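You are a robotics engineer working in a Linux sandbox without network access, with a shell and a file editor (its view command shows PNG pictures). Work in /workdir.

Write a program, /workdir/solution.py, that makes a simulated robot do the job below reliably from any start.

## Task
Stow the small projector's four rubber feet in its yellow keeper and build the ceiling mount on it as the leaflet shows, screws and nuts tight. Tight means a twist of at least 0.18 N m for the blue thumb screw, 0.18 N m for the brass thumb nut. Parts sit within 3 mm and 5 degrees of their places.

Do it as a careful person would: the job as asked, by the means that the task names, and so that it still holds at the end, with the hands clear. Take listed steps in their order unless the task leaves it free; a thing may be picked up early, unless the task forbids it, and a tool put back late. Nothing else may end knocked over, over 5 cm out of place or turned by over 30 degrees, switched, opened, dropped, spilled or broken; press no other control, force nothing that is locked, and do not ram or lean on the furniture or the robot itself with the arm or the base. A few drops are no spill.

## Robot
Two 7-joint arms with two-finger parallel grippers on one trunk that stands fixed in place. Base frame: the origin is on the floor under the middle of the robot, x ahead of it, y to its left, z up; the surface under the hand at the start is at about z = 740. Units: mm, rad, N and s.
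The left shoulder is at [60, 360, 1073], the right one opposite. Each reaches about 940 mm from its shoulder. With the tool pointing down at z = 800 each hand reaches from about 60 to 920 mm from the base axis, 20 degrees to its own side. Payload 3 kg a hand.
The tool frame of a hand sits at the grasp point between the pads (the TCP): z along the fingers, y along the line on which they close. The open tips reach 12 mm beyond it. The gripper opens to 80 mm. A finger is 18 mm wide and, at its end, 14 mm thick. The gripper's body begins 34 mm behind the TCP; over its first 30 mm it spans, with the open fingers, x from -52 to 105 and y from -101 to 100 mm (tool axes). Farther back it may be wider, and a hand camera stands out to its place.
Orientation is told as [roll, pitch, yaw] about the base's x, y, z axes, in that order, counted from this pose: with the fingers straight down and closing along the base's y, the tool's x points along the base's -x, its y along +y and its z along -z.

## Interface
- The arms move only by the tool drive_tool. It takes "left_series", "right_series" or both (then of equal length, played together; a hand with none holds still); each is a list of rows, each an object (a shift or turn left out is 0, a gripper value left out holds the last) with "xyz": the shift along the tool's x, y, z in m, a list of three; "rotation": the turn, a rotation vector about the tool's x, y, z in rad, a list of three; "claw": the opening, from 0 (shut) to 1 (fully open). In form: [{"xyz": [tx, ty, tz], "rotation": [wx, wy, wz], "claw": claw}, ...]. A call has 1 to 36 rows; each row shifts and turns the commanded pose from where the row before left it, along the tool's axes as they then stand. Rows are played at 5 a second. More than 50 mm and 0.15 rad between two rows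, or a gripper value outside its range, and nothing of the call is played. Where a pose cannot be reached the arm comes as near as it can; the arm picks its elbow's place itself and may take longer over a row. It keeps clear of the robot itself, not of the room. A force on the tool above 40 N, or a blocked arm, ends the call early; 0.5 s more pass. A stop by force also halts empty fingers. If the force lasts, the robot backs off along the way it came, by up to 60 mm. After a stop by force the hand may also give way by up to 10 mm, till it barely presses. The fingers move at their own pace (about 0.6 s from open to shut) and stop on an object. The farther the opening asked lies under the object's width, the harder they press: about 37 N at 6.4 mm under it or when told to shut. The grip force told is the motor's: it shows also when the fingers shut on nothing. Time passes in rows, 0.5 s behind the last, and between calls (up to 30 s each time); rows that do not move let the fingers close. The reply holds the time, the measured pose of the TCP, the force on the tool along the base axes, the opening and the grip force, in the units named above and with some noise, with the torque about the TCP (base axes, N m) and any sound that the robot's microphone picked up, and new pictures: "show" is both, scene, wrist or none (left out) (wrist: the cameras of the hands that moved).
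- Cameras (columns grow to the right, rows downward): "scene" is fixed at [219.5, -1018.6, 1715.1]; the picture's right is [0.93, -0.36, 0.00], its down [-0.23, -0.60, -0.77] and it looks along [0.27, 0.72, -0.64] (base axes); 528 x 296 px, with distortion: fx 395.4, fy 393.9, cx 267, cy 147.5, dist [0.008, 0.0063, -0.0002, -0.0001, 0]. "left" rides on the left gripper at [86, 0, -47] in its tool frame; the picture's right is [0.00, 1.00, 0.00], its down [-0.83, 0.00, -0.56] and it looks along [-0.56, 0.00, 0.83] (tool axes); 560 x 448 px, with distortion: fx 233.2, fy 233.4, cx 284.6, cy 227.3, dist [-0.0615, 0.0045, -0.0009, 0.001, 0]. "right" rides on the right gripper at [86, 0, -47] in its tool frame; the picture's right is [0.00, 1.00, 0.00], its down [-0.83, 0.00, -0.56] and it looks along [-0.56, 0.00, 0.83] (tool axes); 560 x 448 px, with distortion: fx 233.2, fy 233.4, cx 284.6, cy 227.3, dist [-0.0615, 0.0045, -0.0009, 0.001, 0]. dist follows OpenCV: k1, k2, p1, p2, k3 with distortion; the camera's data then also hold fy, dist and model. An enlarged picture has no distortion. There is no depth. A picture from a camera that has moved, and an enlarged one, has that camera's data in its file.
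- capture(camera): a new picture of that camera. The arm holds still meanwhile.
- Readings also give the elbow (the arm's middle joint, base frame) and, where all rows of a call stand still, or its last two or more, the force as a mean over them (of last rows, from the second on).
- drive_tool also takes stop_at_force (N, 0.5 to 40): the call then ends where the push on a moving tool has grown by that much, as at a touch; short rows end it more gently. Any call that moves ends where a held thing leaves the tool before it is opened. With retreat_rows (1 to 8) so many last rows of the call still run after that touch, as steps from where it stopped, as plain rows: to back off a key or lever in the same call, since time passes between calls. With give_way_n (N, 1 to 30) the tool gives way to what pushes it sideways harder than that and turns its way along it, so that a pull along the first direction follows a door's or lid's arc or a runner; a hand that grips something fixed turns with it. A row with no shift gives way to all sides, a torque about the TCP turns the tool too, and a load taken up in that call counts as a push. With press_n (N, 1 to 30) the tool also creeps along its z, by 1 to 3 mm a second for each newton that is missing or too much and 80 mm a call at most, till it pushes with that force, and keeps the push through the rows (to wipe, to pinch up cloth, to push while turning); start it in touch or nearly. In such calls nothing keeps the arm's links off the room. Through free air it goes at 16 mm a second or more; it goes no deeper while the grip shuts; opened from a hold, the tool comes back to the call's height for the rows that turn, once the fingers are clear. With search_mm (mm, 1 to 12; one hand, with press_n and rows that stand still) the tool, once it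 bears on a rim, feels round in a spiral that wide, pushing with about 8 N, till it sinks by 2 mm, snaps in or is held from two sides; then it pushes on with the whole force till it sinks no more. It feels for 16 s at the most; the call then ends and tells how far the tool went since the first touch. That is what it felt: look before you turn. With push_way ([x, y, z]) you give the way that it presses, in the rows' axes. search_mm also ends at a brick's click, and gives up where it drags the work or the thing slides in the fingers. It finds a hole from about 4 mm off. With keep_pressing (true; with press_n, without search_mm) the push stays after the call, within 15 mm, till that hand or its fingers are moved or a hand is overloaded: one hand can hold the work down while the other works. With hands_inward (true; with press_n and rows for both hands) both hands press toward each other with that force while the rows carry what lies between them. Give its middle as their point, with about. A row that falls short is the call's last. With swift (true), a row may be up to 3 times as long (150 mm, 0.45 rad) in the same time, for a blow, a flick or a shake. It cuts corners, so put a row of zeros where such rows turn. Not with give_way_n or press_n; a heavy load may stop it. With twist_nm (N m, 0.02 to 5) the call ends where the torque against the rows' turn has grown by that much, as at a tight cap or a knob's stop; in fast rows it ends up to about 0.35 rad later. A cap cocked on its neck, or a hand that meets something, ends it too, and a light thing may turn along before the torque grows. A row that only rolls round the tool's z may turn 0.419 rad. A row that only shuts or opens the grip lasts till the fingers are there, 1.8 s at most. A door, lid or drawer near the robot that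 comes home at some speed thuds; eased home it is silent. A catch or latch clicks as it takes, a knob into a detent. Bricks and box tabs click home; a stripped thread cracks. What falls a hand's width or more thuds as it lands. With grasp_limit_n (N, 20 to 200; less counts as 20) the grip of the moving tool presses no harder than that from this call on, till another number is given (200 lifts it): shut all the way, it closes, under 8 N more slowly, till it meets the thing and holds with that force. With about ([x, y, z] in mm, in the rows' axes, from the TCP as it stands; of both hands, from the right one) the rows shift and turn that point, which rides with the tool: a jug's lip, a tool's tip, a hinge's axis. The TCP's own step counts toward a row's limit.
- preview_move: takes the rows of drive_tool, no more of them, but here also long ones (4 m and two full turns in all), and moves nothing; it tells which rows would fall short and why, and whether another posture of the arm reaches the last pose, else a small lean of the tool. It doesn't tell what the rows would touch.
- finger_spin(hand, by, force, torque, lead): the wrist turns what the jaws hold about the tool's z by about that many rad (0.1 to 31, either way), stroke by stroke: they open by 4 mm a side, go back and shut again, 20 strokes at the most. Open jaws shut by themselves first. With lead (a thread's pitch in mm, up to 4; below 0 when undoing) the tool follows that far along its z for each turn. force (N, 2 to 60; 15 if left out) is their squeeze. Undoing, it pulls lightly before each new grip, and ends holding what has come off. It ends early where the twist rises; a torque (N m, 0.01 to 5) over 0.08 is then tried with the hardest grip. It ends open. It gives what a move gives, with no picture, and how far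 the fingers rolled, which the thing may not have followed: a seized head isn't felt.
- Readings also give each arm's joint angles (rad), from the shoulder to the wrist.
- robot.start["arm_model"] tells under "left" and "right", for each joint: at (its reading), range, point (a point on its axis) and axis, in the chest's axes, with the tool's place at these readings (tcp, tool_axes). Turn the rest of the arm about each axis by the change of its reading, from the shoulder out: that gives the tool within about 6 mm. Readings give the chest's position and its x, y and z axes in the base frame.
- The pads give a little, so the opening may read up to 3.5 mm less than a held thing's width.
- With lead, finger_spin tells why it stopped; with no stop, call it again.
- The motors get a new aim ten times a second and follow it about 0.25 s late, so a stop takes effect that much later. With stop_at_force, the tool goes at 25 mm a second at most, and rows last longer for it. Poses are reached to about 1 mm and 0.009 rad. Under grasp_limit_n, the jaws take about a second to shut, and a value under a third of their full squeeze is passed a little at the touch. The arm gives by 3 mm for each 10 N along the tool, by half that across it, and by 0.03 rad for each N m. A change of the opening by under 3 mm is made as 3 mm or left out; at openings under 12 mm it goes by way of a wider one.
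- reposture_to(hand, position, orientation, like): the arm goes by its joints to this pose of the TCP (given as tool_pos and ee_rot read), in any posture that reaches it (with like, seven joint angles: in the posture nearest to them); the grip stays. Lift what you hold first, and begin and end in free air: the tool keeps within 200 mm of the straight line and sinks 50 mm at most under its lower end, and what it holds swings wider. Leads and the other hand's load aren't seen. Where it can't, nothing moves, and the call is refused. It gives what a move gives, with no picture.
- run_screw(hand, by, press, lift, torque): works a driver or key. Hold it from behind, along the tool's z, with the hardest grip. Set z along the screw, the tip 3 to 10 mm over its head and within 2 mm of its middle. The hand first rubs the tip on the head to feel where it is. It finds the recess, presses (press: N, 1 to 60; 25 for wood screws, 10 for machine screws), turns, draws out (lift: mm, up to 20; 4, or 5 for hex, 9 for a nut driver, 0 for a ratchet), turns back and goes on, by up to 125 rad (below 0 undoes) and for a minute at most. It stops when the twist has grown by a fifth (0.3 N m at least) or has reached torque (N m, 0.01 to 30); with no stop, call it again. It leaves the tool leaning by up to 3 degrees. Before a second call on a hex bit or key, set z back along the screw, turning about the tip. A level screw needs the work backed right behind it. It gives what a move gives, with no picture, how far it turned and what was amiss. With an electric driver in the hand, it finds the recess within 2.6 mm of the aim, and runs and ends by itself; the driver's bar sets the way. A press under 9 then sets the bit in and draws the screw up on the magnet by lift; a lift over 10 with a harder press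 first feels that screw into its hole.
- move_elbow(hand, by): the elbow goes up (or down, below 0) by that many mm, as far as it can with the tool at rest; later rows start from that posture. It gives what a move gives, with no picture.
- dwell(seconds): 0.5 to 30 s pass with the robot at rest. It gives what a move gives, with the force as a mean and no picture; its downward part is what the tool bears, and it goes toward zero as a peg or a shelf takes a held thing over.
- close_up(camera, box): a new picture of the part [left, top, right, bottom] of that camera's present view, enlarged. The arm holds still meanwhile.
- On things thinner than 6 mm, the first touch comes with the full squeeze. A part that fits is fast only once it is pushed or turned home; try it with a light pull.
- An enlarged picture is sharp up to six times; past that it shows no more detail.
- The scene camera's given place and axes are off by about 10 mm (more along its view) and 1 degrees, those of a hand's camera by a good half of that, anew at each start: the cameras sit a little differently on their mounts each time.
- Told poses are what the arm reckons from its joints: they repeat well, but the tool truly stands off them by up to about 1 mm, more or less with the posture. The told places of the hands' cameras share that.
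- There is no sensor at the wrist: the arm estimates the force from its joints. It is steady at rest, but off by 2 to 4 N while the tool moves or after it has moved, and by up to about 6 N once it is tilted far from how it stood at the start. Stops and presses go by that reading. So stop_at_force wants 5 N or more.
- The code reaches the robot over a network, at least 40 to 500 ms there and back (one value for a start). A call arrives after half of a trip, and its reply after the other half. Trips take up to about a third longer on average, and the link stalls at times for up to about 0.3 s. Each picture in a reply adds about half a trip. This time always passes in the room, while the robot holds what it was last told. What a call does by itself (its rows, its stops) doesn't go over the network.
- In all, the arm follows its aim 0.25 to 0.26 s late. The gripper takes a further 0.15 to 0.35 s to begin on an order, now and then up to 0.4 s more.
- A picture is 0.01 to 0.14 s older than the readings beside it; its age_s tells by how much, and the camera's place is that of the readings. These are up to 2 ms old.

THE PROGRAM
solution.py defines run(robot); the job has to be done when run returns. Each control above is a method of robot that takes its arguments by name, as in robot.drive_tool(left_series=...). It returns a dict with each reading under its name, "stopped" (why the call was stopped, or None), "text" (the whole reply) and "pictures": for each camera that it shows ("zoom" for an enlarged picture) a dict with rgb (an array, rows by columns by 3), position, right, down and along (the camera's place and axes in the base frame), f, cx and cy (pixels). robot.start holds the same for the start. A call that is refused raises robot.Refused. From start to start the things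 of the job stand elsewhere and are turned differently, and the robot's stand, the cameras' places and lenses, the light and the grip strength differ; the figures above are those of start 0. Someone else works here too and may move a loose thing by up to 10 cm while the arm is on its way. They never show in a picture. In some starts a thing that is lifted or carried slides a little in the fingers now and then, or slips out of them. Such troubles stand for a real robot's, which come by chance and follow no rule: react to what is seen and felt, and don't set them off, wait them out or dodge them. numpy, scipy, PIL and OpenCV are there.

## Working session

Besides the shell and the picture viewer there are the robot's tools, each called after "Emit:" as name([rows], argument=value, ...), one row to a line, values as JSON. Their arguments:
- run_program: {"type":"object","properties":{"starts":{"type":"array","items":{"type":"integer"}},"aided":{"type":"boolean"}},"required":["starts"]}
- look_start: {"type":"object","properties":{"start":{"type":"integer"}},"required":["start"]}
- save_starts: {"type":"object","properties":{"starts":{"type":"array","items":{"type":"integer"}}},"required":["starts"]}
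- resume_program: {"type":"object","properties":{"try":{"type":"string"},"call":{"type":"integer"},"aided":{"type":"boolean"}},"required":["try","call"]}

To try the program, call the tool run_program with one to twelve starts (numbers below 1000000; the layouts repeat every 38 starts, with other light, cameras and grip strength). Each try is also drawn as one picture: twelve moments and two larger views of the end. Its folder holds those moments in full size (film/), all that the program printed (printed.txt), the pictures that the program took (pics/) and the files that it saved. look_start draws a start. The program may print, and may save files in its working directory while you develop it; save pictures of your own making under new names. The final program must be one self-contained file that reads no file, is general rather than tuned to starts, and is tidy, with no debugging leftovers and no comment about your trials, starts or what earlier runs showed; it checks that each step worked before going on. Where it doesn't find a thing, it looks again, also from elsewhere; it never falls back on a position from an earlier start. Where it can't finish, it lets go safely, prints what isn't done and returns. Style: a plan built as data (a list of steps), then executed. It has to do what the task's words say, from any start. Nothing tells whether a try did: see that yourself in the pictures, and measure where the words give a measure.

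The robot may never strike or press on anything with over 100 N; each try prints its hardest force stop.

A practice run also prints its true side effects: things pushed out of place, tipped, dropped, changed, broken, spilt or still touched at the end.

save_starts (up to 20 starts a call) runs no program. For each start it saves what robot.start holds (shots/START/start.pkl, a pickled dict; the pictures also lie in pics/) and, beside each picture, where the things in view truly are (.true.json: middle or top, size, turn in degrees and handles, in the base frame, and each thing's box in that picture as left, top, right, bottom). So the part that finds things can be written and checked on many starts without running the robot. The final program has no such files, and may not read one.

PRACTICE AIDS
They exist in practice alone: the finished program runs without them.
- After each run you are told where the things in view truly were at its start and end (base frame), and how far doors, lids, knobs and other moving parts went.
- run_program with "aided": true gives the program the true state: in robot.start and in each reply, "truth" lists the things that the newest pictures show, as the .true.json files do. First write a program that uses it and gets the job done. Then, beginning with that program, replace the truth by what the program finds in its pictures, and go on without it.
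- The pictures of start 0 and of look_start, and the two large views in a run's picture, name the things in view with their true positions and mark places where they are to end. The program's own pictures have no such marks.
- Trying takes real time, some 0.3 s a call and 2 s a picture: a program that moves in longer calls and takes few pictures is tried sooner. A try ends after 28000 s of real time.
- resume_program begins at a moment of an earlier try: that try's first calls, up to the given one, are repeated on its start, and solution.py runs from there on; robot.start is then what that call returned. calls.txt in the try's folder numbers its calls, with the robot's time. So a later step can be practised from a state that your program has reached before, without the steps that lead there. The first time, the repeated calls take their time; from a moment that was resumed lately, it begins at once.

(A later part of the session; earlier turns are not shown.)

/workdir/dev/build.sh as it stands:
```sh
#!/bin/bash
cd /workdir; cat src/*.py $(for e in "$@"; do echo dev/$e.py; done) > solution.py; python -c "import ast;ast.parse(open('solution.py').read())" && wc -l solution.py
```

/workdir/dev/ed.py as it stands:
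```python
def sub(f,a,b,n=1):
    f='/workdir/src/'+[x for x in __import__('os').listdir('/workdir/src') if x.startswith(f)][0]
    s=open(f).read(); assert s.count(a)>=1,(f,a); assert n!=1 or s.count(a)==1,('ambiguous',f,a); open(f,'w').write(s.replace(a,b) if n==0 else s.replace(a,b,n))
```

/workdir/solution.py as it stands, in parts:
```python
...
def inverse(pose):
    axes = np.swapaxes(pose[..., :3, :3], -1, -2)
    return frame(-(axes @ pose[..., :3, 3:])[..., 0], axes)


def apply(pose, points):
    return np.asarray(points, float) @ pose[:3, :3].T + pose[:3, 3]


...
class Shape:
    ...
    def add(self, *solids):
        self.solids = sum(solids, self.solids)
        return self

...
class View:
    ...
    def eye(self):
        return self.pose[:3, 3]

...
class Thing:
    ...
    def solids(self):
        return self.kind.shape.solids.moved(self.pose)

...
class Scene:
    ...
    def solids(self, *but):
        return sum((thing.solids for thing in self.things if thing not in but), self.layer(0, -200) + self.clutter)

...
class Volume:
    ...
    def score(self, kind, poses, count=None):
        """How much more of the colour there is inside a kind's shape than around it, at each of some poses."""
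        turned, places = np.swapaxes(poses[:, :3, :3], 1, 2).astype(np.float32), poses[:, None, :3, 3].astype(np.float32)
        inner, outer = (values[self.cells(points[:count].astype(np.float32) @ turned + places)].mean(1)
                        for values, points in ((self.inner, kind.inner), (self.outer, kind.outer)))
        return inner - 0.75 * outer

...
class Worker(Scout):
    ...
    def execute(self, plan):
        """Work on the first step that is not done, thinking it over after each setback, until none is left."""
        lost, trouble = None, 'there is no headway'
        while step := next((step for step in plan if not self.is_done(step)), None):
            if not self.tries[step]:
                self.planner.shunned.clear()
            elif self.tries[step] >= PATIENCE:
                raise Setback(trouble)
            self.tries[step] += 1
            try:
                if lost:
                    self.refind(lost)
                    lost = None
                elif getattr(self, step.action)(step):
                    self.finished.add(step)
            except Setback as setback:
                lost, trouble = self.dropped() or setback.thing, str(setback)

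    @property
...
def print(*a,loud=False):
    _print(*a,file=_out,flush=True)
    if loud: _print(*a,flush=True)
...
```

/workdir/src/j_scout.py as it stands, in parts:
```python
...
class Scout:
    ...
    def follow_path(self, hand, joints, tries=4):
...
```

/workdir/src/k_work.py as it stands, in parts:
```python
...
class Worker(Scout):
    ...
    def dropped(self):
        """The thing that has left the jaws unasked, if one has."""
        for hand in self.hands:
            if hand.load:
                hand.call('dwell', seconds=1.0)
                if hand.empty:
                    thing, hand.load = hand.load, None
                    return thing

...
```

```bash
cd /workdir && cat > /tmp/e.py <<'EOF'
exec(open('/workdir/dev/ed.py').read())
sub('k', """        for hand in self.hands:
            with suppress(Setback):
                self.follow_path(hand, hand.home)
""", """            for hand in self.hands:
                with suppress(Setback):
                    self.follow_path(hand, hand.home)
            if not self.held:
                break
""")
EOF
python /tmp/e.py; cat src/a_geometry.py src/c_vision.py
```

```text
"""Stow a projector's rubber feet and build the ceiling mount on it.

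Every part is described by a small solid model. The hand cameras are calibrated on the yellow keeper, the
parts are found by colour and measured by fitting their models to edges, and a planner picks grasps that
are within reach and clear of everything on the table. Units: mm, rad, N.
"""
from collections import Counter, namedtuple
from contextlib import contextmanager, suppress
from dataclasses import dataclass
from itertools import chain, compress, cycle

import cv2
import numpy as np
from scipy.optimize import least_squares
from scipy.spatial.transform import Rotation

cv2.setNumThreads(1)


# ---------------------------------------------------------------------------------------------- geometry

X, Y, Z = np.eye(3)
DOWN = np.diag([-1.0, 1.0, -1.0])
rad = np.radians


def unit(v):
    v = np.asarray(v, float)
    return v / np.maximum(np.linalg.norm(v, axis=-1, keepdims=True), 1e-12)


def dot(a, b):
    return (a * b).sum(-1)


def wrap(angle):
    return (angle + np.pi) % (2 * np.pi) - np.pi


def rotation(axis, angle):
    """Rotation matrices about one unit axis, for an angle or an array of angles."""
    k = np.array([[0, -axis[2], axis[1]], [axis[2], 0, -axis[0]], [-axis[1], axis[0], 0]], float)
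    angle = np.asarray(angle, float)[..., None, None]
    return np.eye(3) + np.sin(angle) * k + (1 - np.cos(angle)) * (k @ k)


def frame(position=(0, 0, 0), axes=np.eye(3)):
    axes, position = np.asarray(axes, float), np.asarray(position, float)
    pose = np.zeros(np.broadcast_shapes(axes.shape[:-2], position.shape[:-1]) + (4, 4))
    pose[..., :3, :3], pose[..., :3, 3], pose[..., 3, 3] = axes, position, 1
    return pose


def shift(x=0.0, y=0.0, z=0.0):
    return frame((x, y, z))


def turn(axis, angle):
    return frame(axes=rotation(axis, angle))


def inverse(pose):
    axes = np.swapaxes(pose[..., :3, :3], -1, -2)
    return frame(-(axes @ pose[..., :3, 3:])[..., 0], axes)


def apply(pose, points):
    return np.asarray(points, float) @ pose[:3, :3].T + pose[:3, 3]


def carried(poses, spheres):
    """Spheres (x, y, z, radius) given in a frame, for each of some poses of that frame."""
    points = spheres[..., :3] @ np.swapaxes(poses[:, :3, :3], 1, 2) + poses[:, None, :3, 3]
    return np.dstack([points, np.broadcast_to(spheres[..., 3], points.shape[:2])])


def from_twist(twist):
    return frame(twist[:3], Rotation.from_rotvec(twist[3:]).as_matrix())


def to_twist(pose):
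    return np.r_[pose[:3, 3], Rotation.from_matrix(pose[:3, :3]).as_rotvec()]


def apart(a, b):
    """Distance and angle between two poses."""
    twist = to_twist(inverse(a) @ b)
    return np.linalg.norm(twist[:3]), np.linalg.norm(twist[3:])


def closest(poses, pose):
    """The one of some poses that is turned most like another."""
    return poses[(poses[:, :3, :3] * pose[:3, :3]).sum((1, 2)).argmax()]


def between(a, b, share):
    return a @ from_twist(share * to_twist(inverse(a) @ b))


def angle_between(a, b):
    return np.arccos(np.clip(dot(unit(a), unit(b)), -1, 1))


def swing(a, b):
    """The shortest rotation that takes direction a to direction b."""
    axis = np.cross(unit(a), unit(b))
    if np.linalg.norm(axis) < 1e-9:
        axis = np.cross(a, [0.36, 0.48, 0.8])
    return rotation(unit(axis), angle_between(a, b))


def heading(pose):
    return np.arctan2(pose[1, 0], pose[0, 0])


def circle(x, y, radius):
    a = np.linspace(0, 2 * np.pi, 72, endpoint=False)
    return np.c_[x + radius * np.cos(a), y + radius * np.sin(a)]


def arc(x, y, radius, first, last):
    a = np.linspace(first, last, 16)
    return np.c_[x + radius * np.cos(a), y + radius * np.sin(a)]


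def rectangle(half_x, half_y, corner=0.0):
    signs = [(1, 1), (-1, 1), (-1, -1), (1, -1)]
    if not corner:
        return np.array(signs) * [half_x, half_y]
    return np.vstack([arc(sx * (half_x - corner), sy * (half_y - corner), corner, k * np.pi / 2, (k + 1) * np.pi / 2)
                      for k, (sx, sy) in enumerate(signs)])


def slot(line, radius):
    """The outline round a line of points."""
    line = np.asarray(line, float)
    ways = unit(np.gradient(line, axis=0))
    right = radius * np.c_[ways[:, 1], -ways[:, 0]]
    first, last = np.arctan2(*right[[0, -1]].T[::-1])
    return np.vstack([line + right, arc(*line[-1], radius, last, last + np.pi),
                      (line - right)[::-1], arc(*line[0], radius, first + np.pi, first + 2 * np.pi)])


class Solids:
    """A set of upright prisms with rounded corners (boxes and cylinders), each in a frame of its own."""

    SIDES = np.arange(16) * np.pi / 8
    NORMALS = np.vstack([np.c_[np.cos(SIDES), np.sin(SIDES), np.zeros(16)], Z, -Z])

    def __init__(self, poses=(), sizes=()):
        self.poses = np.reshape(poses, (-1, 4, 4)).astype(float)
        self.sizes = np.reshape(sizes, (-1, 4)).astype(float)  # three half sizes and the corner radius

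    def __len__(self):
        return len(self.sizes)

    def __add__(self, other):
        return Solids(np.vstack([self.poses, other.poses]), np.vstack([self.sizes, other.sizes]))

    def moved(self, pose):
        return Solids(pose @ self.poses, self.sizes)

    def local(self, points):
        return (points[None] - self.poses[:, None, :3, 3]) @ self.poses[:, :3, :3]

    def distances(self, points):
        """Signed distance from each solid (rows) to each point (columns)."""
        over = np.abs(self.local(np.asarray(points, float))) - self.sizes[:, None, :3]
        corner = self.sizes[:, None, 3]
        x, y, z = over[..., 0] + corner, over[..., 1] + corner, over[..., 2]
        side = np.hypot(np.maximum(x, 0), np.maximum(y, 0)) + np.minimum(np.maximum(x, y), 0) - corner
        return np.hypot(np.maximum(side, 0), np.maximum(z, 0)) + np.minimum(np.maximum(side, z), 0)

    def distance(self, points):
        return self.distances(points).min(0, initial=1e3)

    def near(self, point, radius):
        keep = self.distances([point])[:, 0] < radius
        return Solids(self.poses[keep], self.sizes[keep])

    def bounds(self):
        """The lowest and the highest corner of a box in base axes round each solid."""
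        axes, corner = self.poses[:, :3, :3], self.sizes[:, 3:]
        core = self.sizes[:, :3] - corner * [1, 1, 0]
        half = (np.abs(axes) @ core[..., None])[..., 0] + corner * np.hypot(axes[..., 0], axes[..., 1])
        return self.poses[:, :3, 3] - half, self.poses[:, :3, 3] + half

    def room(self, spheres, most):
        """The narrowest gap, up to most, between the solids and each group of spheres (groups x spheres x 4)."""
        flat = spheres.reshape(-1, 4)
        gaps = np.full(len(flat), float(most))
        low, high = (np.ascontiguousarray((flat[:, :3] + side * (flat[:, 3:] + most)).T) for side in (-1, 1))
        starts, ends = self.bounds()
        for k in np.flatnonzero(((starts < high.max(1, initial=-1e9)) & (ends > low.min(1, initial=1e9))).all(1)):
            near = np.flatnonzero(low[2] < ends[k, 2])
            for axis in (0, 1):
                near = near[(low[axis, near] < ends[k, axis]) & (high[axis, near] > starts[k, axis])]
            gap = Solids(self.poses[k], self.sizes[k]).distances(flat[near, :3])[0] - flat[near, 3]
            gaps[near] = np.minimum(gaps[near], gap)
        return gaps.reshape(spheres.shape[:2]).min(1, initial=most)

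    def hits(self, eye, points, shrink=0.25):
        """For each ray from the eye to a point, the share of its length at which it first meets a solid."""
        if not len(self) or not len(points):
            return np.full(len(points), np.inf)
        corner = self.sizes[:, 3:]
        core = np.c_[self.sizes[:, :2] - corner, self.sizes[:, 2]]
        reach = core @ np.abs(self.NORMALS).T + 0.98 * corner * (self.NORMALS[:, 2] == 0) - shrink
        origin = self.local(np.array([eye]))
        room = (reach[:, None] - origin @ self.NORMALS.T).astype(np.float32)
        rate = ((self.local(points) - origin) @ self.NORMALS.T).astype(np.float32)
        rate[np.abs(rate) < 1e-6] = 1e-6
        share = room / rate
        enter = np.where(rate < 0, share, 0).max(-1)
        leave = np.where(rate > 0, share, np.inf).min(-1)
        return np.where((enter < leave) & (enter > 0), enter, np.inf).min(0)

    def hulls(self):
        """The corner points of each solid."""
        a = self.SIDES + np.pi / 16
        way = np.c_[np.cos(a), np.sin(a)]
        corner = self.sizes[:, None, 3:]
        ring = np.sign(way) * (self.sizes[:, None, :2] - corner) + corner * way
        height = np.broadcast_to(self.sizes[:, None, 2:3], ring.shape[:2] + (1,))
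        points = np.hstack([np.dstack([ring, height]), np.dstack([ring, -height])])
        return points @ np.swapaxes(self.poses[:, :3, :3], 1, 2) + self.poses[:, None, :3, 3]


def block(low, high, corner=0.0, at=np.eye(4)):
    low, high = np.array(low, float), np.array(high, float)
    return Solids(at @ frame((low + high) / 2), np.r_[(high - low) / 2, corner])


def cylinder(radius, z0, z1, at=np.eye(4)):
    return block((-radius, -radius, z0), (radius, radius, z1), radius, at)


class Shape:
    """A rigid model: solids that hide and collide, and the edges that show in a picture."""

    def __init__(self, spacing=1.5):
        self.spacing = spacing
        self.solids = Solids()
        self.edges = np.zeros((0, 13))  # point, tangent, the two face normals, 1 if rounded
        self.cones = []

    def add(self, *solids):
        self.solids = sum(solids, self.solids)
        return self

    def edge(self, at, points, tangents, one, other, rounded=False):
        vectors = [np.broadcast_to(v, points.shape) @ at[:3, :3].T for v in (tangents, one, other)]
        self.edges = np.vstack([self.edges, np.c_[np.hstack([apply(at, points)] + vectors), [rounded] * len(points)]])

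    def lathe(self, profile, at=np.eye(4), solid=True):
        """A turned body. The profile lists (radius, height) with the material on its left; a third figure is the
        radius of a rounded edge, which shows only as an outline."""
        fillets = [corner[2] if len(corner) > 2 else 0 for corner in profile]
        profile = np.array([corner[:2] for corner in profile], float)
        ways = unit(np.diff(profile, axis=0))
        for corner, fillet, before, after in zip(profile[1:-1], fillets[1:], ways, ways[1:]):
            if before[0] * after[1] - before[1] * after[0] > 0.4:
                r, z = corner + 0.27 * fillet * (after - before)
                a = np.linspace(0, 2 * np.pi, max(20, int(2 * np.pi * r / self.spacing)), endpoint=False)
                out = np.c_[np.cos(a), np.sin(a), 0 * a]
                self.edge(at, r * out + z * Z, np.cross(Z, out), before[1] * out - before[0] * Z,
                          after[1] * out - after[0] * Z, fillet > 0)
        for (r0, z0), (r1, z1), low, high in zip(profile, profile[1:], fillets, fillets[1:]):
            if z1 - z0 > 1.2:
                self.cones.append((at, r0, z0 + low, r1, z1 - high))
            if solid and z1 > z0:
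                self.add(cylinder(min(r0, r1), z0 + 0.3 * low, z1 - 0.3 * high, at))
        return self

    def wall(self, outline, z0, z1, at=np.eye(4), hole=False, foot=True):
        """The edges of an outline (anticlockwise) drawn out from z0 to z1; a hole shows only its near rim."""
        outline = np.asarray(outline, float)
        outline = outline[np.linalg.norm(outline - np.roll(outline, 1, 0), axis=1) > 1e-6]
        steps = np.roll(outline, -1, 0) - outline
        lengths = np.linalg.norm(steps, axis=1)
        ends = np.cumsum(lengths)
        count = max(16, int(ends[-1] / self.spacing))
        along = (np.arange(count) + 0.5) * ends[-1] / count
        k = np.searchsorted(ends, along)
        ways = np.c_[unit(steps), 0 * lengths]
        points = np.c_[outline[k], 0 * k] + ways[k] * (along - ends[k] + lengths[k])[:, None]
        out = np.cross(ways, Z)
        self.edge(at, points + z1 * Z, ways[k], Z, Z if hole else out[k])
        if foot:
            self.edge(at, points + z0 * Z, ways[k], -Z, -Z if hole else out[k])
        if not hole and z1 - z0 > 4:
            heights = np.arange(z0 + 1, z1 - 0.5, self.spacing)
            for i in np.flatnonzero(np.cross(np.roll(ways, 1, 0), ways)[:, 2] > 0.6):
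                self.edge(at, np.r_[outline[i], 0] + heights[:, None] * Z, Z, out[i - 1], out[i])
        return self

    def box(self, low, high, corner=0.0, at=np.eye(4), foot=True):
        low, high = np.array(low, float), np.array(high, float)
        outline = rectangle(*(high - low)[:2] / 2, corner) + (high + low)[:2] / 2
        return self.wall(outline, low[2], high[2], at, foot=foot).add(block(low, high, corner, at))

    def include(self, other, at=np.eye(4)):
        e = other.edges
        turned = [e[:, k:k + 3] @ at[:3, :3].T for k in (3, 6, 9)]
        self.edges = np.vstack([self.edges, np.hstack([apply(at, e[:, :3])] + turned + [e[:, 12:]])])
        self.cones += [(at @ cone[0],) + cone[1:] for cone in other.cones]
        return self.add(other.solids.moved(at))

    def facing(self, eye):
        """Points and tangents of the edges and outlines that face an eye given in the model's frame."""
        e = self.edges
        sight = unit(eye - e[:, :3])
        one, other = dot(sight, e[:, 6:9]), dot(sight, e[:, 9:12])
        seen = (np.maximum(one, other) > 0.03) & ((e[:, 12] == 0) | (np.minimum(one, other) < 0))
        found = [e[seen, :6]]
        for at, r0, z0, r1, z1 in self.cones:
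            x, y, z = apply(inverse(at), eye)
            touch = (r0 + (z - z0) * (r1 - r0) / (z1 - z0)) / max(np.hypot(x, y), 1e-6)
            if abs(touch) < 0.9:
                count = max(1, int((z1 - z0) / self.spacing * 1.5))
                share = (np.arange(count)[:, None] + 0.5) / count
                for a in np.arctan2(y, x) + np.array([-1, 1]) * np.arccos(touch):
                    low, high = apply(at, [[r * np.cos(a), r * np.sin(a), h] for r, h in ((r0, z0), (r1, z1))])
                    found.append(np.c_[low + share * (high - low), np.tile(unit(high - low), (count, 1))])
        found = np.vstack(found)
        return found[:, :3], found[:, 3:]


# ------------------------------------------------------------------------------------------------ vision

Fit = namedtuple('Fit', 'pose support count information')


# Each colour as the means and spreads of its hues (see below), counted from those of the table's wood.
COLOURS = [('wood', (0, 0, -0.05), (0.04, 0.07, 0.5)), ('wood', (-0.04, 0.09, -0.3), (0.03, 0.05, 0.3)),
           ('white', (-0.155, 0.285, 0.3), (0.035, 0.05, 0.28)), ('white', (-0.1, 0.2, 0.05), (0.035, 0.05, 0.3)),
           ('grey', (-0.22, 0.38, -0.2), (0.035, 0.04, 0.22)), ('dark', (-0.18, 0.38, -1.1), (0.07, 0.09, 0.35)),
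           ('dark', (0, 0.05, -1.9), (0.1, 0.2, 0.35)), ('yellow', (0.08, -0.75, -0.2), (0.12, 0.3, 0.7)),
           ('blue', (-0.7, 1.1, -0.6), (0.25, 0.28, 0.6)), ('red', (1.0, 0.22, -0.9), (0.28, 0.16, 0.5))]
SHRINK = 3  # colours are judged in a picture this much smaller
SHAPE_DOUBT = 0.4  # a model's edges may be this far off the real ones
SIZE_DOUBT = 0.1  # a model may be this much too large or small, which makes it seem nearer or farther


def hues(rgb):
    """For each pixel the logarithms of red over green, of blue over green, and of green."""
    red, green, blue = np.moveaxis(np.log(rgb.astype(np.float32) + 4), -1, 0)
    return np.stack([red - green, blue - green, green], -1)


class View:
    """An undistorted picture with its camera's pose, the solids of the hand that took it and its hues of wood."""

    def __init__(self, picture, pose, hand=Solids(), wood=0.0):
        self.rgb = np.ascontiguousarray(picture['rgb'])
        self.focal, self.centre = picture['f'], np.array([picture['cx'], picture['cy']])
        self.size = np.array(self.rgb.shape[1::-1])
        self.pose, self.hand, self.wood = pose, hand, wood
        self.cache = {}

    @property
    def eye(self):
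        return self.pose[:3, 3]

    def project(self, points):
        local = (np.asarray(points, float) - self.eye) @ self.pose[:3, :3]
        return self.centre + self.focal * local[..., :2] / np.maximum(local[..., 2:], 1.0)

    def scale(self, point):
        """Pixels to the mm at a point."""
        return self.focal / max((point - self.eye) @ self.pose[:3, 2], 20.0)

    def inside(self, pixels, border=3):
        return ((pixels >= border) & (pixels <= self.size - 1 - border)).all(-1)

    def share(self, colour):
        """How likely each pixel of the small picture has a colour."""
        if 'colours' not in self.cache:
            small = cv2.resize(self.rgb, None, fx=1 / SHRINK, fy=1 / SHRINK, interpolation=cv2.INTER_AREA)
            found = hues(small) - self.wood
            odds = np.array([(1 + (((found - mean) / spread) ** 2).sum(-1) / 8) ** -5.5 / np.prod(spread) ** 0.5
                             for _, mean, spread in COLOURS], np.float32)
            self.cache['colours'] = odds / (odds.sum(0) + 0.02)
        return self.cache['colours'][[name == colour for name, _, _ in COLOURS]].sum(0)

    def share_at(self, colour, points):
        """How likely each of some points in the room shows in a colour."""
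        share = self.share(colour)
        columns, rows = np.clip(self.project(points) / SHRINK, 0, np.array(share.shape[::-1]) - 1).astype(int).T
        return share[rows, columns]

    def small_lens(self):
        """The matrix that takes a direction (base axes) to its pixel in the small picture."""
        x, y = self.centre - (SHRINK - 1) / 2
        return np.array([[self.focal, 0, x], [0, self.focal, y], [0, 0, SHRINK]]) @ self.pose[:3, :3].T

    def heights(self, solids):
        """For each pixel of the small picture, the height at which its ray meets the solids (0 where it doesn't)."""
        key = solids.poses.tobytes() + self.pose.tobytes()
        if key not in self.cache:
            found = np.zeros(self.share('wood').shape, np.float32)
            pixels = self.project(solids.hulls()) / SHRINK
            boxes = np.clip([pixels.min(1) - 3, pixels.max(1) + 4], 0, found.shape[::-1]).astype(int)
            for k in np.flatnonzero((boxes[1] > boxes[0]).all(1)):
                rows, columns = np.mgrid[boxes[0, k, 1]:boxes[1, k, 1], boxes[0, k, 0]:boxes[1, k, 0]].reshape(2, -1)
                rays = unit(np.c_[columns, rows, np.ones(len(rows))] @ np.linalg.inv(self.small_lens()).T)
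                length = Solids(solids.poses[k], solids.sizes[k]).hits(self.eye, self.eye + rays, -2.0)
                height = np.where(np.isfinite(length), self.eye[2] + np.minimum(length, 1e4) * rays[:, 2], 0)
                found[rows, columns] = np.maximum(found[rows, columns], height)
            self.cache[key] = found if found.any() else 0.0
        return self.cache[key]

    def contrast(self, pixels, normals, blur):
        """Relative colour step across the given normals (one for each row of pixels)."""
        if blur not in self.cache:
            image = self.rgb.astype(np.float32)
            light = cv2.GaussianBlur(image.mean(-1), (0, 0), 4 + 2 * blur) + 14
            smooth = cv2.GaussianBlur(image, (0, 0), blur)
            gx, gy = (cv2.Sobel(smooth, -1, *d, scale=np.hypot(blur, 0.9) * 2.5 / 8) for d in ((1, 0), (0, 1)))
            self.cache[blur] = np.dstack([(gx * gx - gy * gy).mean(-1), 2 * (gx * gy).mean(-1)]) / light[..., None] ** 2
        tensor = cv2.remap(self.cache[blur], pixels.astype(np.float32), None, cv2.INTER_LINEAR)
        nx, ny = normals[:, :1], normals[:, 1:]
        return np.sqrt(np.maximum(tensor[..., 0] * (nx * nx - ny * ny) + tensor[..., 1] * 2 * nx * ny, 0))

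    def edges(self, shape, pose, blockers, most=450):
        """The model's edge points and tangents (model frame) that this picture can show."""
        points, tangents = shape.facing(apply(inverse(pose), self.eye))
        world = apply(pose, points)
        keep = np.flatnonzero(self.inside(self.project(world), 5))
        if len(keep) > most:
            keep = keep[np.linspace(0, len(keep) - 1, most).astype(int)]
        if len(keep):
            middle = world[keep].mean(0)
            span = np.linalg.norm(world[keep] - middle, axis=1).max()
            others = blockers + self.hand
            line = middle + np.linspace(0, 1, 24)[:, None] * (self.eye - middle)
            close = others.distances(line).min(1) < span + 12
            others = Solids(others.poses[close], others.sizes[close])
            keep = keep[(shape.solids.moved(pose) + others).hits(self.eye, world[keep]) > 0.999]
        return points[keep], tangents[keep]

    def normals(self, points, tangents):
        pixels = self.project(points)
        way = unit(self.project(points + 0.05 * tangents) - pixels)
        return pixels, np.c_[-way[:, 1], way[:, 0]]

    def match(self, pixels, normals, reach):
        """The likeliest edge within reach (pixels) along each normal: its offset and a weight."""
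        offsets = np.arange(-int(reach) - 2, int(reach) + 3)
        line = pixels[:, None] + offsets[:, None] * normals[:, None]
        aside = 2.0 * normals[:, None, ::-1] * [-1, 1]
        profile = sum(self.contrast(line + k * aside, normals, 1.0) for k in (-1, 0, 1)) / 3
        left, mid, right = profile[:, :-2], profile[:, 1:-1], profile[:, 2:]
        firm = np.clip(mid - 0.02, 0, None) / (mid + 0.09) * ((mid >= left) & (mid > right))
        k = (firm * np.exp(-0.5 * (offsets[1:-1] / (0.8 * reach)) ** 2)).argmax(1)
        left, mid, right, firm = (a[np.arange(len(k)), k] for a in (left, mid, right, firm))
        return offsets[1:-1][k] + np.clip(0.5 * (right - left) / (2 * mid - left - right + 1e-9), -0.5, 0.5), firm

    def best_shift(self, pixels, normals, reach):
        """The shift of a whole set of edge points, up to reach (pixels), that covers the most edges."""
        best, step = np.zeros(2), max(reach / 12, 1.0)
        pixels, normals = pixels[::1 + len(pixels) // 200], normals[::1 + len(pixels) // 200]
        steps = np.arange(-np.ceil(reach / step), np.ceil(reach / step) + 1) * step
        shifts = np.stack(np.meshgrid(steps, steps), -1).reshape(-1, 2)
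        step_up = self.contrast(pixels[:, None] + shifts, normals, 1.0 if step < 1.6 else 2.5)
        score = (step_up / (step_up + 0.12)).mean(0) * (1 - 0.08 * dot(shifts, shifts) / reach ** 2)
        return best + shifts[score.argmax()]


def evidence(found):
    """Ranks fits of one thing in the same views: edges that show count for it, those that don't against it."""
    return found.count * (found.support - 0.3) if found.support > 0.3 else found.support - 0.3


def pixel_rates(view, points, centre):
    """How the pixels of points move with a shift of the body and a turn of it about centre (n x 2 x 6)."""
    axes = view.pose[:3, :3]
    local = (points - view.eye) @ axes
    by_shift = (axes.T[:2] - (local[:, :2] / local[:, 2:])[:, :, None] * axes[:, 2]) * view.focal / local[:, 2:, None]
    return np.dstack([by_shift, np.cross((points - centre)[:, None], by_shift)])


def fit(shape, pose, views, spread, blockers=Solids(), search=0.0, reach=1.5, play=0.25, axes=np.eye(3)):
    """Fit a model's pose to the edges in some views.

    spread: how far (mm and rad, along and about the axes) the truth may be from the given pose; search: the radius in mm
    of a first search for the whole outline; reach: the radius of the search for each edge; play: how far
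    the views may disagree in mm.
    """
    first = pose
    pivot = apply(inverse(pose), np.mean([apply(pose, shape.solids.poses[:, :3, 3].mean(0))], axis=0))
    basis = np.kron(np.eye(2), axes)
    prior = basis @ np.diag(1 / np.asarray(spread, float) ** 2) @ basis.T

    def moved(pose, twist):
        centre = apply(pose, pivot)
        return frame(centre) @ from_twist(twist) @ frame(-centre) @ pose

    if search:
        matrix, pull = prior[:3, :3] * 0.25, np.zeros(3)
        for view in views:
            points, tangents = view.edges(shape, pose, blockers)
            if len(points) > 12:
                world = apply(pose, points)
                scale = view.scale(world.mean(0))
                found = view.best_shift(*view.normals(world, tangents @ pose[:3, :3].T), search * scale)
                rate = pixel_rates(view, world.mean(0)[None], world.mean(0))[0, :, :3]
                weight = 1 / (1 + 0.3 * scale) ** 2
                matrix, pull = matrix + weight * rate.T @ rate, pull + weight * rate.T @ found
        pose = frame(np.linalg.solve(matrix, pull)) @ pose

    drift = np.zeros((len(views), 3))
    size = 6 + drift.size
    for stage, share in enumerate((1.0, 0.7, 0.45, 0.25, 0.1, 0.0)):
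        if stage in (0, 2, 4):
            seen = [view.edges(shape, frame(d) @ pose, blockers) for view, d in zip(views, drift)]
        centre = apply(pose, pivot)
        rates, offsets, weights, widths = [], [], [], []
        held = np.eye(size) / play ** 2
        held[:6, :6] = prior
        for k, (view, (points, tangents)) in enumerate(zip(views, seen)):
            if len(points) > 5:
                world = apply(pose, points) + drift[k]
                pixels, normals = view.normals(world, tangents @ pose[:3, :3].T)
                width = max(max(reach * share, SHAPE_DOUBT) * view.scale(world.mean(0)), 2.0 + 1.5 * share)
                offset, weight = view.match(pixels, normals, width)
                rate, own = np.zeros((len(world), size)), slice(6 + 3 * k, 9 + 3 * k)
                rate[:, :6] = np.einsum('ni,nij->nj', normals, pixel_rates(view, world, centre))
                rate[:, own] = rate[:, :3]
                deep = (world.mean(0) - view.eye) * SIZE_DOUBT / (np.linalg.norm(world.std(0)) + 1)
                held[own, own] = np.linalg.inv(play ** 2 * np.eye(3) + np.outer(deep, deep))
                rates.append(rate), offsets.append(offset), weights.append(weight)
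                widths.append(np.full(len(world), width))
        if not rates:
            return Fit(first, 0.0, 0, prior)
        rates, offsets, weights, widths = (np.concatenate(a) for a in (rates, offsets, weights, widths))
        gone = np.r_[centre - apply(first, pivot), to_twist(pose @ inverse(first))[3:], drift.ravel()]
        step = np.zeros(size)
        for soft in (0.6, 0.45, 0.35, 0.3):
            trust = weights / (1 + ((offsets - rates @ step) / (soft * widths)) ** 2) ** 2 / (1 + (widths / 3) ** 2)
            matrix = rates.T @ (rates * trust[:, None]) + held
            step = np.linalg.solve(matrix, rates.T @ (trust * offsets) - held @ gone)
        pose, drift = moved(pose, step[:6]), drift + step[6:].reshape(-1, 3)
    support = np.mean(np.minimum(weights / 0.5, 1) * np.exp(-0.5 * ((offsets - rates @ step) / (0.55 * widths)) ** 2))
    return Fit(pose, support, len(offsets), np.linalg.inv(np.linalg.inv(matrix)[:6, :6]))


def calibrate(shape, pose, views):
    """Shift the cameras of one hand's views on their mount till all agree on a level model.

    Returns the shift of the camera, the model's pose and how many of the views bear them out.
    """
    told, first = [view.pose for view in views], pose
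    doubt = np.diag([0.2] * 3 + [0.001] * 3) ** 2
    spread = np.array([8, 8, 8, 0.01, 0.01, 0.01, 20, 20, 8, 0.002, 0.002, 0.1])
    x = np.zeros(12)
    for search, reach, slack in ((16, 3.0, 15), (4, 2.0, 5), (0, 1.0, 2)):
        fits = [fit(shape, pose, [view], np.array([1, 1, 1, 0.002, 0.002, 0.004]) * slack, Solids(), search, reach, 0.01)
                for view in views]
        middle = shape.solids.poses[:, :3, 3].mean(0)
        seen = [(camera, inverse(view.pose) @ found.pose,
                 found.support ** 2 * np.linalg.inv(np.linalg.cholesky(np.linalg.inv(found.information) + doubt)))
                for camera, view, found in zip(told, views, fits)]

        def errors(x):
            model = first @ from_twist(x[6:])
            found = [camera @ from_twist(x[:6]) @ local for camera, local, _ in seen]
            gaps = [np.r_[apply(each, middle) - apply(model, middle), to_twist(each @ inverse(model))[3:]] for each in found]
            return np.concatenate([weight @ gap for (_, _, weight), gap in zip(seen, gaps)] + [x / spread])

        for loss in ('soft_l1', 'cauchy'):
            x = least_squares(errors, x, x_scale=spread, loss=loss, f_scale=2.0).x
        pose = first @ from_twist(x[6:])
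        for view, camera in zip(views, told):
            view.pose = camera @ from_twist(x[:6])
    agreed = np.linalg.norm(errors(x)[:-12].reshape(-1, 6), axis=1) < 5
    return from_twist(x[:6]), pose, sum(agreed & np.array([found.support > 0.55 for found in fits]))
```

```bash
cd /workdir && cat src/g_search.py; bash dev/build.sh; python -m pyflakes solution.py 2>&1 | head; awk 'length>130' solution.py | wc -l; grep -n "print(\|open(\|pickle\|start [0-9]\|TODO" solution.py
```

```text
# ------------------------------------------------------------------------------------------------ search

REGION = np.array([[200, -600], [1020, 620]])  # the part of the table that is searched


class Volume:
    """How well some views agree on a colour in each cell of a box, leaving out what the known things hide."""

    CELL = 2.5

    def __init__(self, views, colour, low, high, things):
        self.low = np.array(low, float)
        count = ((np.array(high) - low) / self.CELL).astype(int) + 1
        levels = self.low[2] + self.CELL * np.arange(count[2])
        sums = np.zeros((count[2], count[1], count[0], 2), np.float32)
        for view in views:
            evidence, lens = np.log(0.08 + 0.92 * view.share(colour)), view.small_lens()
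            cover = np.zeros_like(evidence) + view.heights(view.hand)
            for thing in things:
                cover = np.maximum(cover, view.heights(thing.solids) * (2 if thing.kind.colour == colour else 1))
            corners = np.c_[rectangle(0.5, 0.5) + 0.5, np.ones(4)] * [*evidence.shape[::-1], 1] @ np.linalg.inv(lens).T
            for level, height in zip(sums, levels):
                ground = view.eye + corners * (height - view.eye[2]) / np.minimum(corners[:, 2:], -1e-5)
                cells = (ground[:, :2] - self.low[:2]) / self.CELL
                (x0, y0), (x1, y1) = np.clip([cells.min(0), cells.max(0) + 1], 0, count[:2]).astype(int)
                if x1 > x0 and y1 > y0 and height < view.eye[2] - 40:
                    origin = np.r_[self.low[:2] + self.CELL * np.array([x0, y0]), height] - view.eye
                    seen = (cover < height).astype(np.float32)
                    level[y0:y1, x0:x1] += cv2.warpPerspective(
                        cv2.merge([evidence * seen, seen]), lens @ np.c_[self.CELL * X, self.CELL * Y, origin],
                        (x1 - x0, y1 - y0), flags=cv2.INTER_LINEAR | cv2.WARP_INVERSE_MAP)
        sums[:, :, [0, -1]] = sums[:, [0, -1]] = sums[[0, -1]] = (-2, 1)
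        # What few views show counts against a match, both inside a shape and around it.
        self.inner, self.outer = (np.exp((sums[..., 0] + doubt) / (sums[..., 1] + 0.5)).T for doubt in (-0.5, -0.25))

    def cells(self, points):
        index = np.clip(((points - self.low) / self.CELL + 0.5).astype(np.int32), 0, np.array(self.inner.shape) - 1)
        return tuple(np.moveaxis(index, -1, 0))

    def points(self, least):
        return self.low + self.CELL * np.argwhere(self.inner > least)

    def score(self, kind, poses, count=None):
        """How much more of the colour there is inside a kind's shape than around it, at each of some poses."""
        turned, places = np.swapaxes(poses[:, :3, :3], 1, 2).astype(np.float32), poses[:, None, :3, 3].astype(np.float32)
        inner, outer = (values[self.cells(points[:count].astype(np.float32) @ turned + places)].mean(1)
                        for values, points in ((self.inner, kind.inner), (self.outer, kind.outer)))
        return inner - 0.75 * outer

    def climb(self, kind, poses, random, tilt):
        """Jog each pose to a better score nearby."""
        scores, centre = self.score(kind, poses), kind.inner.mean(0)
        spread = np.repeat([3 + kind.radius / 25, tilt], 3) * (1 if kind.grips else np.array([1, 1, 0, 0, 0, 1]))
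        for share in (1, 1, 0.7, 0.5, 0.35, 0.25):
            jogs = random.normal(size=(len(poses) * 50, 6)) * spread * share
            tried = np.repeat(poses, 50, 0)
            axes = Rotation.from_rotvec(jogs[:, 3:]).as_matrix() @ tried[:, :3, :3]
            tried = frame(tried[:, :3, 3] + (tried[:, :3, :3] - axes) @ centre + jogs[:, :3], axes)
            found = self.score(kind, tried).reshape(-1, 50)
            better = found.max(1) > scores
            poses[better] = tried[found.argmax(1) + 50 * np.arange(len(poses))][better]
            scores = np.maximum(scores, found.max(1))
        return poses, scores

    def guesses(self, kind, scene, random):
        """Poses, with their scores, that all lie at the place where the colour fits a kind best."""
        seeds, count = self.points(0.45), 40000
        seeds = seeds[scene.over_table(seeds)]
        if not len(seeds):
            return []
        attitudes, anchors, seeds = (a[random.integers(len(a), size=count)] for a in (kind.attitudes, kind.inner, seeds))
        poses = frame(seeds - (attitudes[:, :3, :3] @ anchors[..., None])[..., 0], attitudes[:, :3, :3])
        if not kind.grips:
            poses[:, 2, 3] = scene.table
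        poses = poses[np.argsort(-self.score(kind, poses, 24))[:2000]]
        poses, scores = self.climb(kind, poses[np.argsort(-self.score(kind, poses))[:40]], random, 0.1)
        best, centre = poses[scores.argmax()], kind.inner.mean(0)
        poses = np.vstack([frame(apply(best, centre)) @ kind.attitudes @ frame(-centre), [best]])
        poses, scores = self.climb(kind, poses, random, 0.05)
        restful = (np.abs(poses[:, 2, None, :3] - np.array(kind.rests)[:, 2, :3]).max(-1) < 0.25).any(1)
        kept = []
        for k in np.argsort(-scores - 0.1 * restful):
            if scores[k] > scores.max() - 0.2 and all(twist_between(kind, poses[k], pose) > 0.4 for pose, _ in kept):
                kept.append((poses[k], scores[k]))
        return kept

    def erase(self, solids):
        low, high = solids.bounds()
        box = tuple(slice(a, b + 1) for a, b in zip(self.cells(low.min(0) - 12), self.cells(high.max(0) + 12)))
        index = np.argwhere(self.inner[box] > 0.3) + [part.start for part in box]
        self.inner[tuple(index[solids.distance(self.low + self.CELL * index) < 10].T)] = 0.3


def twist_between(kind, a, b):
    """The angle between two poses of a kind, leaving out its symmetries."""
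    if kind.round:
        return angle_between(a[:3, 2], b[:3, 2])
    return apart(a, closest(b @ kind.turns, a))[1]


def measure(kind, poses, views, blockers, random):
    """The best fit of a kind's edges, begun from each of some rough poses at one place."""
    points = apply(poses[0], kind.balls[:, :3])
    worth = [(view.inside(view.project(points)) & ((blockers + view.hand).hits(view.eye, points) > 0.97)).mean()
             * view.scale(points.mean(0)) if view.inside(view.project(points)).any() else 0 for view in views]
    views = [views[k] for k in np.argsort(worth)[::-1][:4 if kind.round else 7] if worth[k] > 0]
    spread = np.array([5, 5, 5, 0.15, 0.15, 0.15] if kind.grips else [8, 8, 0.5, 0.003, 0.003, 0.1])
    reach = 2.5 + kind.radius / 30

    fits = []

    def attempt(pose):
        fits.append(fit(kind.shape, pose, views, spread, blockers, 2.5 * reach, reach, 0.4))
        fits.sort(key=evidence, reverse=True)

    def jogged(pose):
        centre = apply(pose, kind.inner.mean(0))
        return frame(centre) @ from_twist(random.normal(size=6) * spread * 1.3) @ frame(-centre) @ pose

    for k in range(len(poses) + 24):
        attempt(poses[k] if k < len(poses) else jogged(fits[k % 3 % len(fits)].pose))
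        if kind is POST and k in (4, 9, 20) and fits[0].support < 0.7:  # its colour hardly tells how it is rolled
            for pose in fits[0].pose @ SPINS[1:12]:
                attempt(pose)
        if k >= min(2, len(poses) - 1) and not min(0.015 * k, 0.4) < fits[0].support < 0.7:
            break
    sides = [np.eye(4)] + [frame(kind.inner.mean(0)) @ turn(X, np.pi) @ frame(-kind.inner.mean(0))] * kind.round
    if kind is FOOT:  # both its ends look alike
        sides = [max(sides, key=lambda side: (fits[0].pose @ side)[2, 2])]
    return max((fit(kind.shape, fits[0].pose @ side, views, spread, blockers, 0.0, 1.8, 0.4) for side in sides), key=evidence)


def by_colour(kind, count, views, scene, region, random):
    """Yields rough poses of a kind for each of so many places that have its colour, the likeliest first."""
    top = 125 + 1.2 * kind.radius if any(thing.seat for thing in scene.things) else 130 if kind in (LEAFLET, POST) else 55
    low, high = (np.r_[corner, scene.table + height] for corner, height in zip(region, (-3, top)))
    volume = Volume(views, kind.colour, low, high, scene.things)
    for _ in range(count):
        guesses = volume.guesses(kind, scene, random)
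        if not guesses or guesses[0][1] < 0.1:
            return
        volume.erase(kind.shape.solids.moved(guesses[0][0]))
        yield [pose for pose, _ in guesses[:30]]


def by_outline(kind, count, views, scene):
    """The same for places on the projector's deck, where a dark thing shows by its edges alone."""
    solids, sky = PROJECTOR.shape.solids, 2e4 * Z
    spots = np.mgrid[-124:125:2.0, -99:100:2.0, 0:1].reshape(3, -1).T
    spots[:, 2] = sky[2] * (1 - np.concatenate([solids.hits(sky, part, 0.0) for part in np.array_split(spots, 12)]))
    spots = np.vstack([spots[spots[:, 2] > DECK - 1], [(x, y, RING_FLOOR + out) for x, y in RINGS for out in (0, 3)]])
    spots = apply(scene.projector.pose, spots)
    spots = spots[scene.solids(scene.projector).distance(spots + 8 * Z) > 7]
    attitudes = [kind.rests[0]] + [spun @ kind.rests[1] for spun in SPINS[:12]]
    sums, counts = np.zeros((len(attitudes), len(spots))), np.full(len(spots), 1.0)
    for view in views:
        seen = np.flatnonzero(view.inside(view.project(spots + 8 * Z), 15))
        seen = seen[view.hand.hits(view.eye, spots[seen]) > 1]
        if len(seen):
            middle, coloured = spots[seen].mean(0), view.share_at(kind.colour, spots[seen] + 4 * Z)
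            counts[seen] += 1
            for scores, attitude in zip(sums, attitudes):
                points, tangents = view.edges(kind.shape, frame(middle) @ attitude, Solids(), 30)
                points = apply(attitude, points)
                normals = view.normals(points + middle, tangents @ attitude[:3, :3].T)[1]
                if len(points):
                    step_up = view.contrast(view.project(points[:, None] + spots[seen]), normals, 2.5)
                    scores[seen] += (step_up / (step_up + 0.12)).mean(0) * (0.3 + 0.7 * coloured)
    sums /= counts
    for _ in range(count):
        near = np.linalg.norm(spots - spots[sums.max(0).argmax()], axis=1) < 12
        yield [frame(spots[near][sums[k, near].argmax()]) @ attitudes[k] for k in np.argsort(-sums[:, near].max(1))[:4]]
        sums[:, near] = 0


def credit(thing, views, scene):
    """How far a find is to be believed, going by what it lies on or in."""
    kind, solids = thing.kind, scene.solids()
    if not kind.grips:
        return 0.5 if kind is LEAFLET and thing.pose[0, 0] < 0.7 else 1.0  # a leaflet is put up to face its reader
    points = apply(thing.pose, kind.balls[:, :3])
    lowest = points[points[:, 2] < points[:, 2].min() + 2].mean(0)
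    doubts = [(0.0, any(thing.is_twin(known) for known in scene.all(kind))), (0.7, lowest[2] < scene.table - 3.5),
              (0.7, kind.round and solids.distance(points).min() > 4),
              (0.5, any(big.solids.distance(thing.middle[None])[0] < 1.5 for big in [scene.projector] + scene.all(LEAFLET)))]
    if kind is FOOT:  # shadows, the keeper's rings and the print on the label can pass for one
        inner = apply(thing.pose, kind.inner)
        shares = [view.share_at(kind.colour, inner).mean() for view in views if view.inside(view.project(inner)).all()]
        inner = apply(inverse(scene.projector.pose), inner)
        buried = (PROJECTOR.shape.solids.distance(inner) < -0.5) & (KEEPER.shape.solids.distance(inner) > 0)
        doubts += [(0.5, np.median(shares or [0]) < 0.25), (0.5, solids.distance([lowest - 3 * Z])[0] > 1.5),
                   (0.6, buried.mean() > 0.1), (0.8, LABEL.distance(inner).min() < 0)]
    return np.prod([factor for factor, applies in doubts if applies])


def find(kind, count, views, scene, region, random):
    """Look for so many more things of a kind in a region (two corners); gives each find with its merit, best first."""
    found = []
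    for poses in chain(by_colour(kind, count + 6, views, scene, region, random),
                       by_outline(kind, count + 8, views, scene) if kind is FOOT else []):
        if kind is not FOOT and sum(merit > kind.proof for merit, _ in found) >= count:
            break
        best = measure(kind, poses, views, scene.solids(), random)
        thing = Thing(kind, best.pose)
        merit = best.support * best.count / (best.count + 0.1 * len(kind.shape.edges)) * credit(thing, views, scene)
        twins = [entry for entry in found if thing.is_twin(entry[1])]
        if all(merit > other for other, _ in twins):
            found = [entry for entry in found if entry not in twins] + [(merit, thing)]
    return sorted(found, key=lambda entry: -entry[0])


def find_projector(views, scene, random):
    """The projector's rough pose, going by its yellow keeper and its dark deck."""
    low, high = (np.r_[corner, scene.table + height] for corner, height in zip(REGION, (65, 100)))
    guesses = Volume(views, KEEPER.colour, low, high, []).guesses(KEEPER, scene, random)
    if not guesses or guesses[0][1] < 0.2:
        raise Setback('the projector is not to be found')
    both = guesses[0][0] @ frame(KEEPER.middle) @ HALVES @ frame(-KEEPER.middle)
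    return both[Volume(views, PROJECTOR.colour, low, high, []).score(PROJECTOR, both).argmax()]


def map_table(views, scene):
    """Note where the table shows bare, and its outline; gives low boxes over the places where it is covered."""
    low, high = (np.r_[corner, scene.table + side * Volume.CELL] for corner, side in zip(REGION, (-0.5, 1.6)))
    share = Volume(views, 'wood', low, high, []).inner[..., 1]
    bare, covered = (cv2.morphologyEx(cv2.medianBlur(mask.astype(np.uint8), 5), cv2.MORPH_OPEN, np.ones((size, size)))
                     for mask, size in ((share > 0.45, 5), (share < 0.2, 9)))
    _, labels, sizes, _ = cv2.connectedComponentsWithStats(bare)
    wood = np.argwhere(labels == 1 + sizes[1:, cv2.CC_STAT_AREA].argmax())
    scene.outline = low[:2] + Volume.CELL * cv2.convexHull(wood)[:, 0]
    radii = Volume.CELL * cv2.distanceTransform(bare, cv2.DIST_L2, 5)[::6, ::6]
    scene.free = np.c_[low[:2] + Volume.CELL * 6 * np.argwhere(radii > 20), radii[radii > 20]]
    boxes = Volume.CELL * cv2.connectedComponentsWithStats(covered)[2][1:, [1, 0, 3, 2]]
    return [block(low + [x, y, 0], low + [x + length, y + width, 35]) for x, y, length, width in boxes]


2599 solution.py
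python3.13: No module named pyflakes
3
2595:        print(f'Giving up: {setback}.')
2599:            print('Not done:', step.action.replace('_', ' '), step.seat.name if step.seat else '')
```

```bash
cd /workdir && cat > /tmp/e.py <<'EOF'
exec(open('/workdir/dev/ed.py').read())
sub('c', "        best, step = np.zeros(2), max(reach / 12, 1.0)\n", "        step = max(reach / 12, 1.0)\n")
sub('c', "        return best + shifts[score.argmax()]", "        return shifts[score.argmax()]")
sub('c', """    first = pose
    pivot = apply(inverse(pose), np.mean([apply(pose, shape.solids.poses[:, :3, 3].mean(0))], axis=0))
""", """    first, pivot = pose, shape.solids.poses[:, :3, 3].mean(0)
""")
sub('c', """        rates, offsets, weights, widths = [], [], [], []
        held = np.eye(size) / play ** 2
""", """        matches, held = [], np.eye(size) / play ** 2
""")
sub('c', """                rates.append(rate), offsets.append(offset), weights.append(weight)
                widths.append(np.full(len(world), width))
        if not rates:
""", """                matches.append((rate, offset, weight, np.full(len(world), width)))
        if not matches:
""")
sub('c', "(np.concatenate(a) for a in (rates, offsets, weights, widths))", "map(np.concatenate, zip(*matches))")
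sub('g', """    reach = 2.5 + kind.radius / 30

    fits = []
""", """    reach, fits = 2.5 + kind.radius / 30, []
""")
sub('l', """    except Setback as setback:
        print(f'Giving up: {setback}.')
""", """    except Exception as trouble:  # whatever it is, the hands still have to let go and get clear
        print(f'Giving up: {trouble}.')
""")
EOF
python /tmp/e.py; bash dev/build.sh; awk 'length>130' solution.py; python - <<'EOF'
import ast,re,collections
s=open('/workdir/solution.py').read(); t=ast.parse(s)
words=collections.Counter(re.findall(r'[A-Za-z_]\w*',s))
names=set()
for n in ast.walk(t):
    if isinstance(n,(ast.FunctionDef,ast.ClassDef)): names.add(n.name)
    elif isinstance(n,ast.Name) and isinstance(n.ctx,ast.Store): names.add(n.id)
    elif isinstance(n,ast.Attribute) and isinstance(n.ctx,ast.Store): names.add(n.attr)
    elif isinstance(n,ast.alias): names.add(n.asname or n.name)
print([n for n in names if words[n]<2])
for f in ast.walk(t):
    if isinstance(f,ast.FunctionDef):
        loads={n.id for n in ast.walk(f) if isinstance(n,ast.Name) and isinstance(n.ctx,ast.Load)}
        st={n.id for n in ast.walk(f) if isinstance(n,ast.Name) and isinstance(n.ctx,ast.Store)}|{a.arg for a in f.args.args}
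        u=st-loads-{'_','self'}
        if u: print(f.name,u)
EOF
grep -n -B3 "^# -----" solution.py | grep -v "^[0-9]*-$" | cut -c1-80 | head -50
```

```text
2594 solution.py
        return (-3 < -off @ site.way < 2.2 + spare + seat.pitch and np.linalg.norm(np.cross(off, site.way)) < (4.0 if spare else 2.8)
            tops = [(0, 0, PLATEAU)] + [(x, y, DECK) for x, y in ((-45, 86), (0, 86), (45, 86), (-110, 0), (110, 0)) if kind.round]
            gain = np.where(np.isfinite(cost), self.room(hand, found, solids, hand.gap, load) - room, -np.inf).reshape(-1, 6).sum(1)
['run', '__add__', '__len__']
17-cv2.setNumThreads(1)
20:# ---------------------------------------------------------------------------
--
324-                    found.append(np.c_[low + share * (high - low), np.tile(u
325-        found = np.vstack(found)
326-        return found[:, :3], found[:, 3:]
327:# --------------------------------------------------------------------------
--
598-FLANKS = Shape(10.0).box((-130, -105, 4), (130, 105, 76), 14).box((37, -127,
601:# --------------------------------------------------------------------------
--
844-            view.pose = camera @ from_twist(x[:6])
845-    agreed = np.linalg.norm(errors(x)[:-12].reshape(-1, 6), axis=1) < 5
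846-    return from_twist(x[:6]), pose, sum(agreed & np.array([found.support > 0
847:# --------------------------------------------------------------------------
--
943-        return middle + wrap(self.zero[span] + changes - middle)
946:# --------------------------------------------------------------------------
--
1118-        return self.zoom(np.r_[middle - half, middle + half])
1121:# -------------------------------------------------------------------------
--
1247-        return [thing for thing in self.loose() if thing.solids.room(way_in
1250:# -------------------------------------------------------------------------
--
1481-    return [block(low + [x, y, 0], low + [x + length, y + width, 35]) for x
1484:# -------------------------------------------------------------------------
--
1901-        return [joints[k] for k in sorted(chosen, key=lambda k: joints[k, 6
1904:# -------------------------------------------------------------------------
--
1948-            + [Step('place', post), Step('place', pin), Step('inspect')])
1951:# -------------------------------------------------------------------------
--
2225-                     for search in (0.0, 4.0)), key=evidence)
2226-        return abs((inverse(socket) @ found.pose @ hole)[0, 3])
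2228:# -------------------------------------------------------------------------
```

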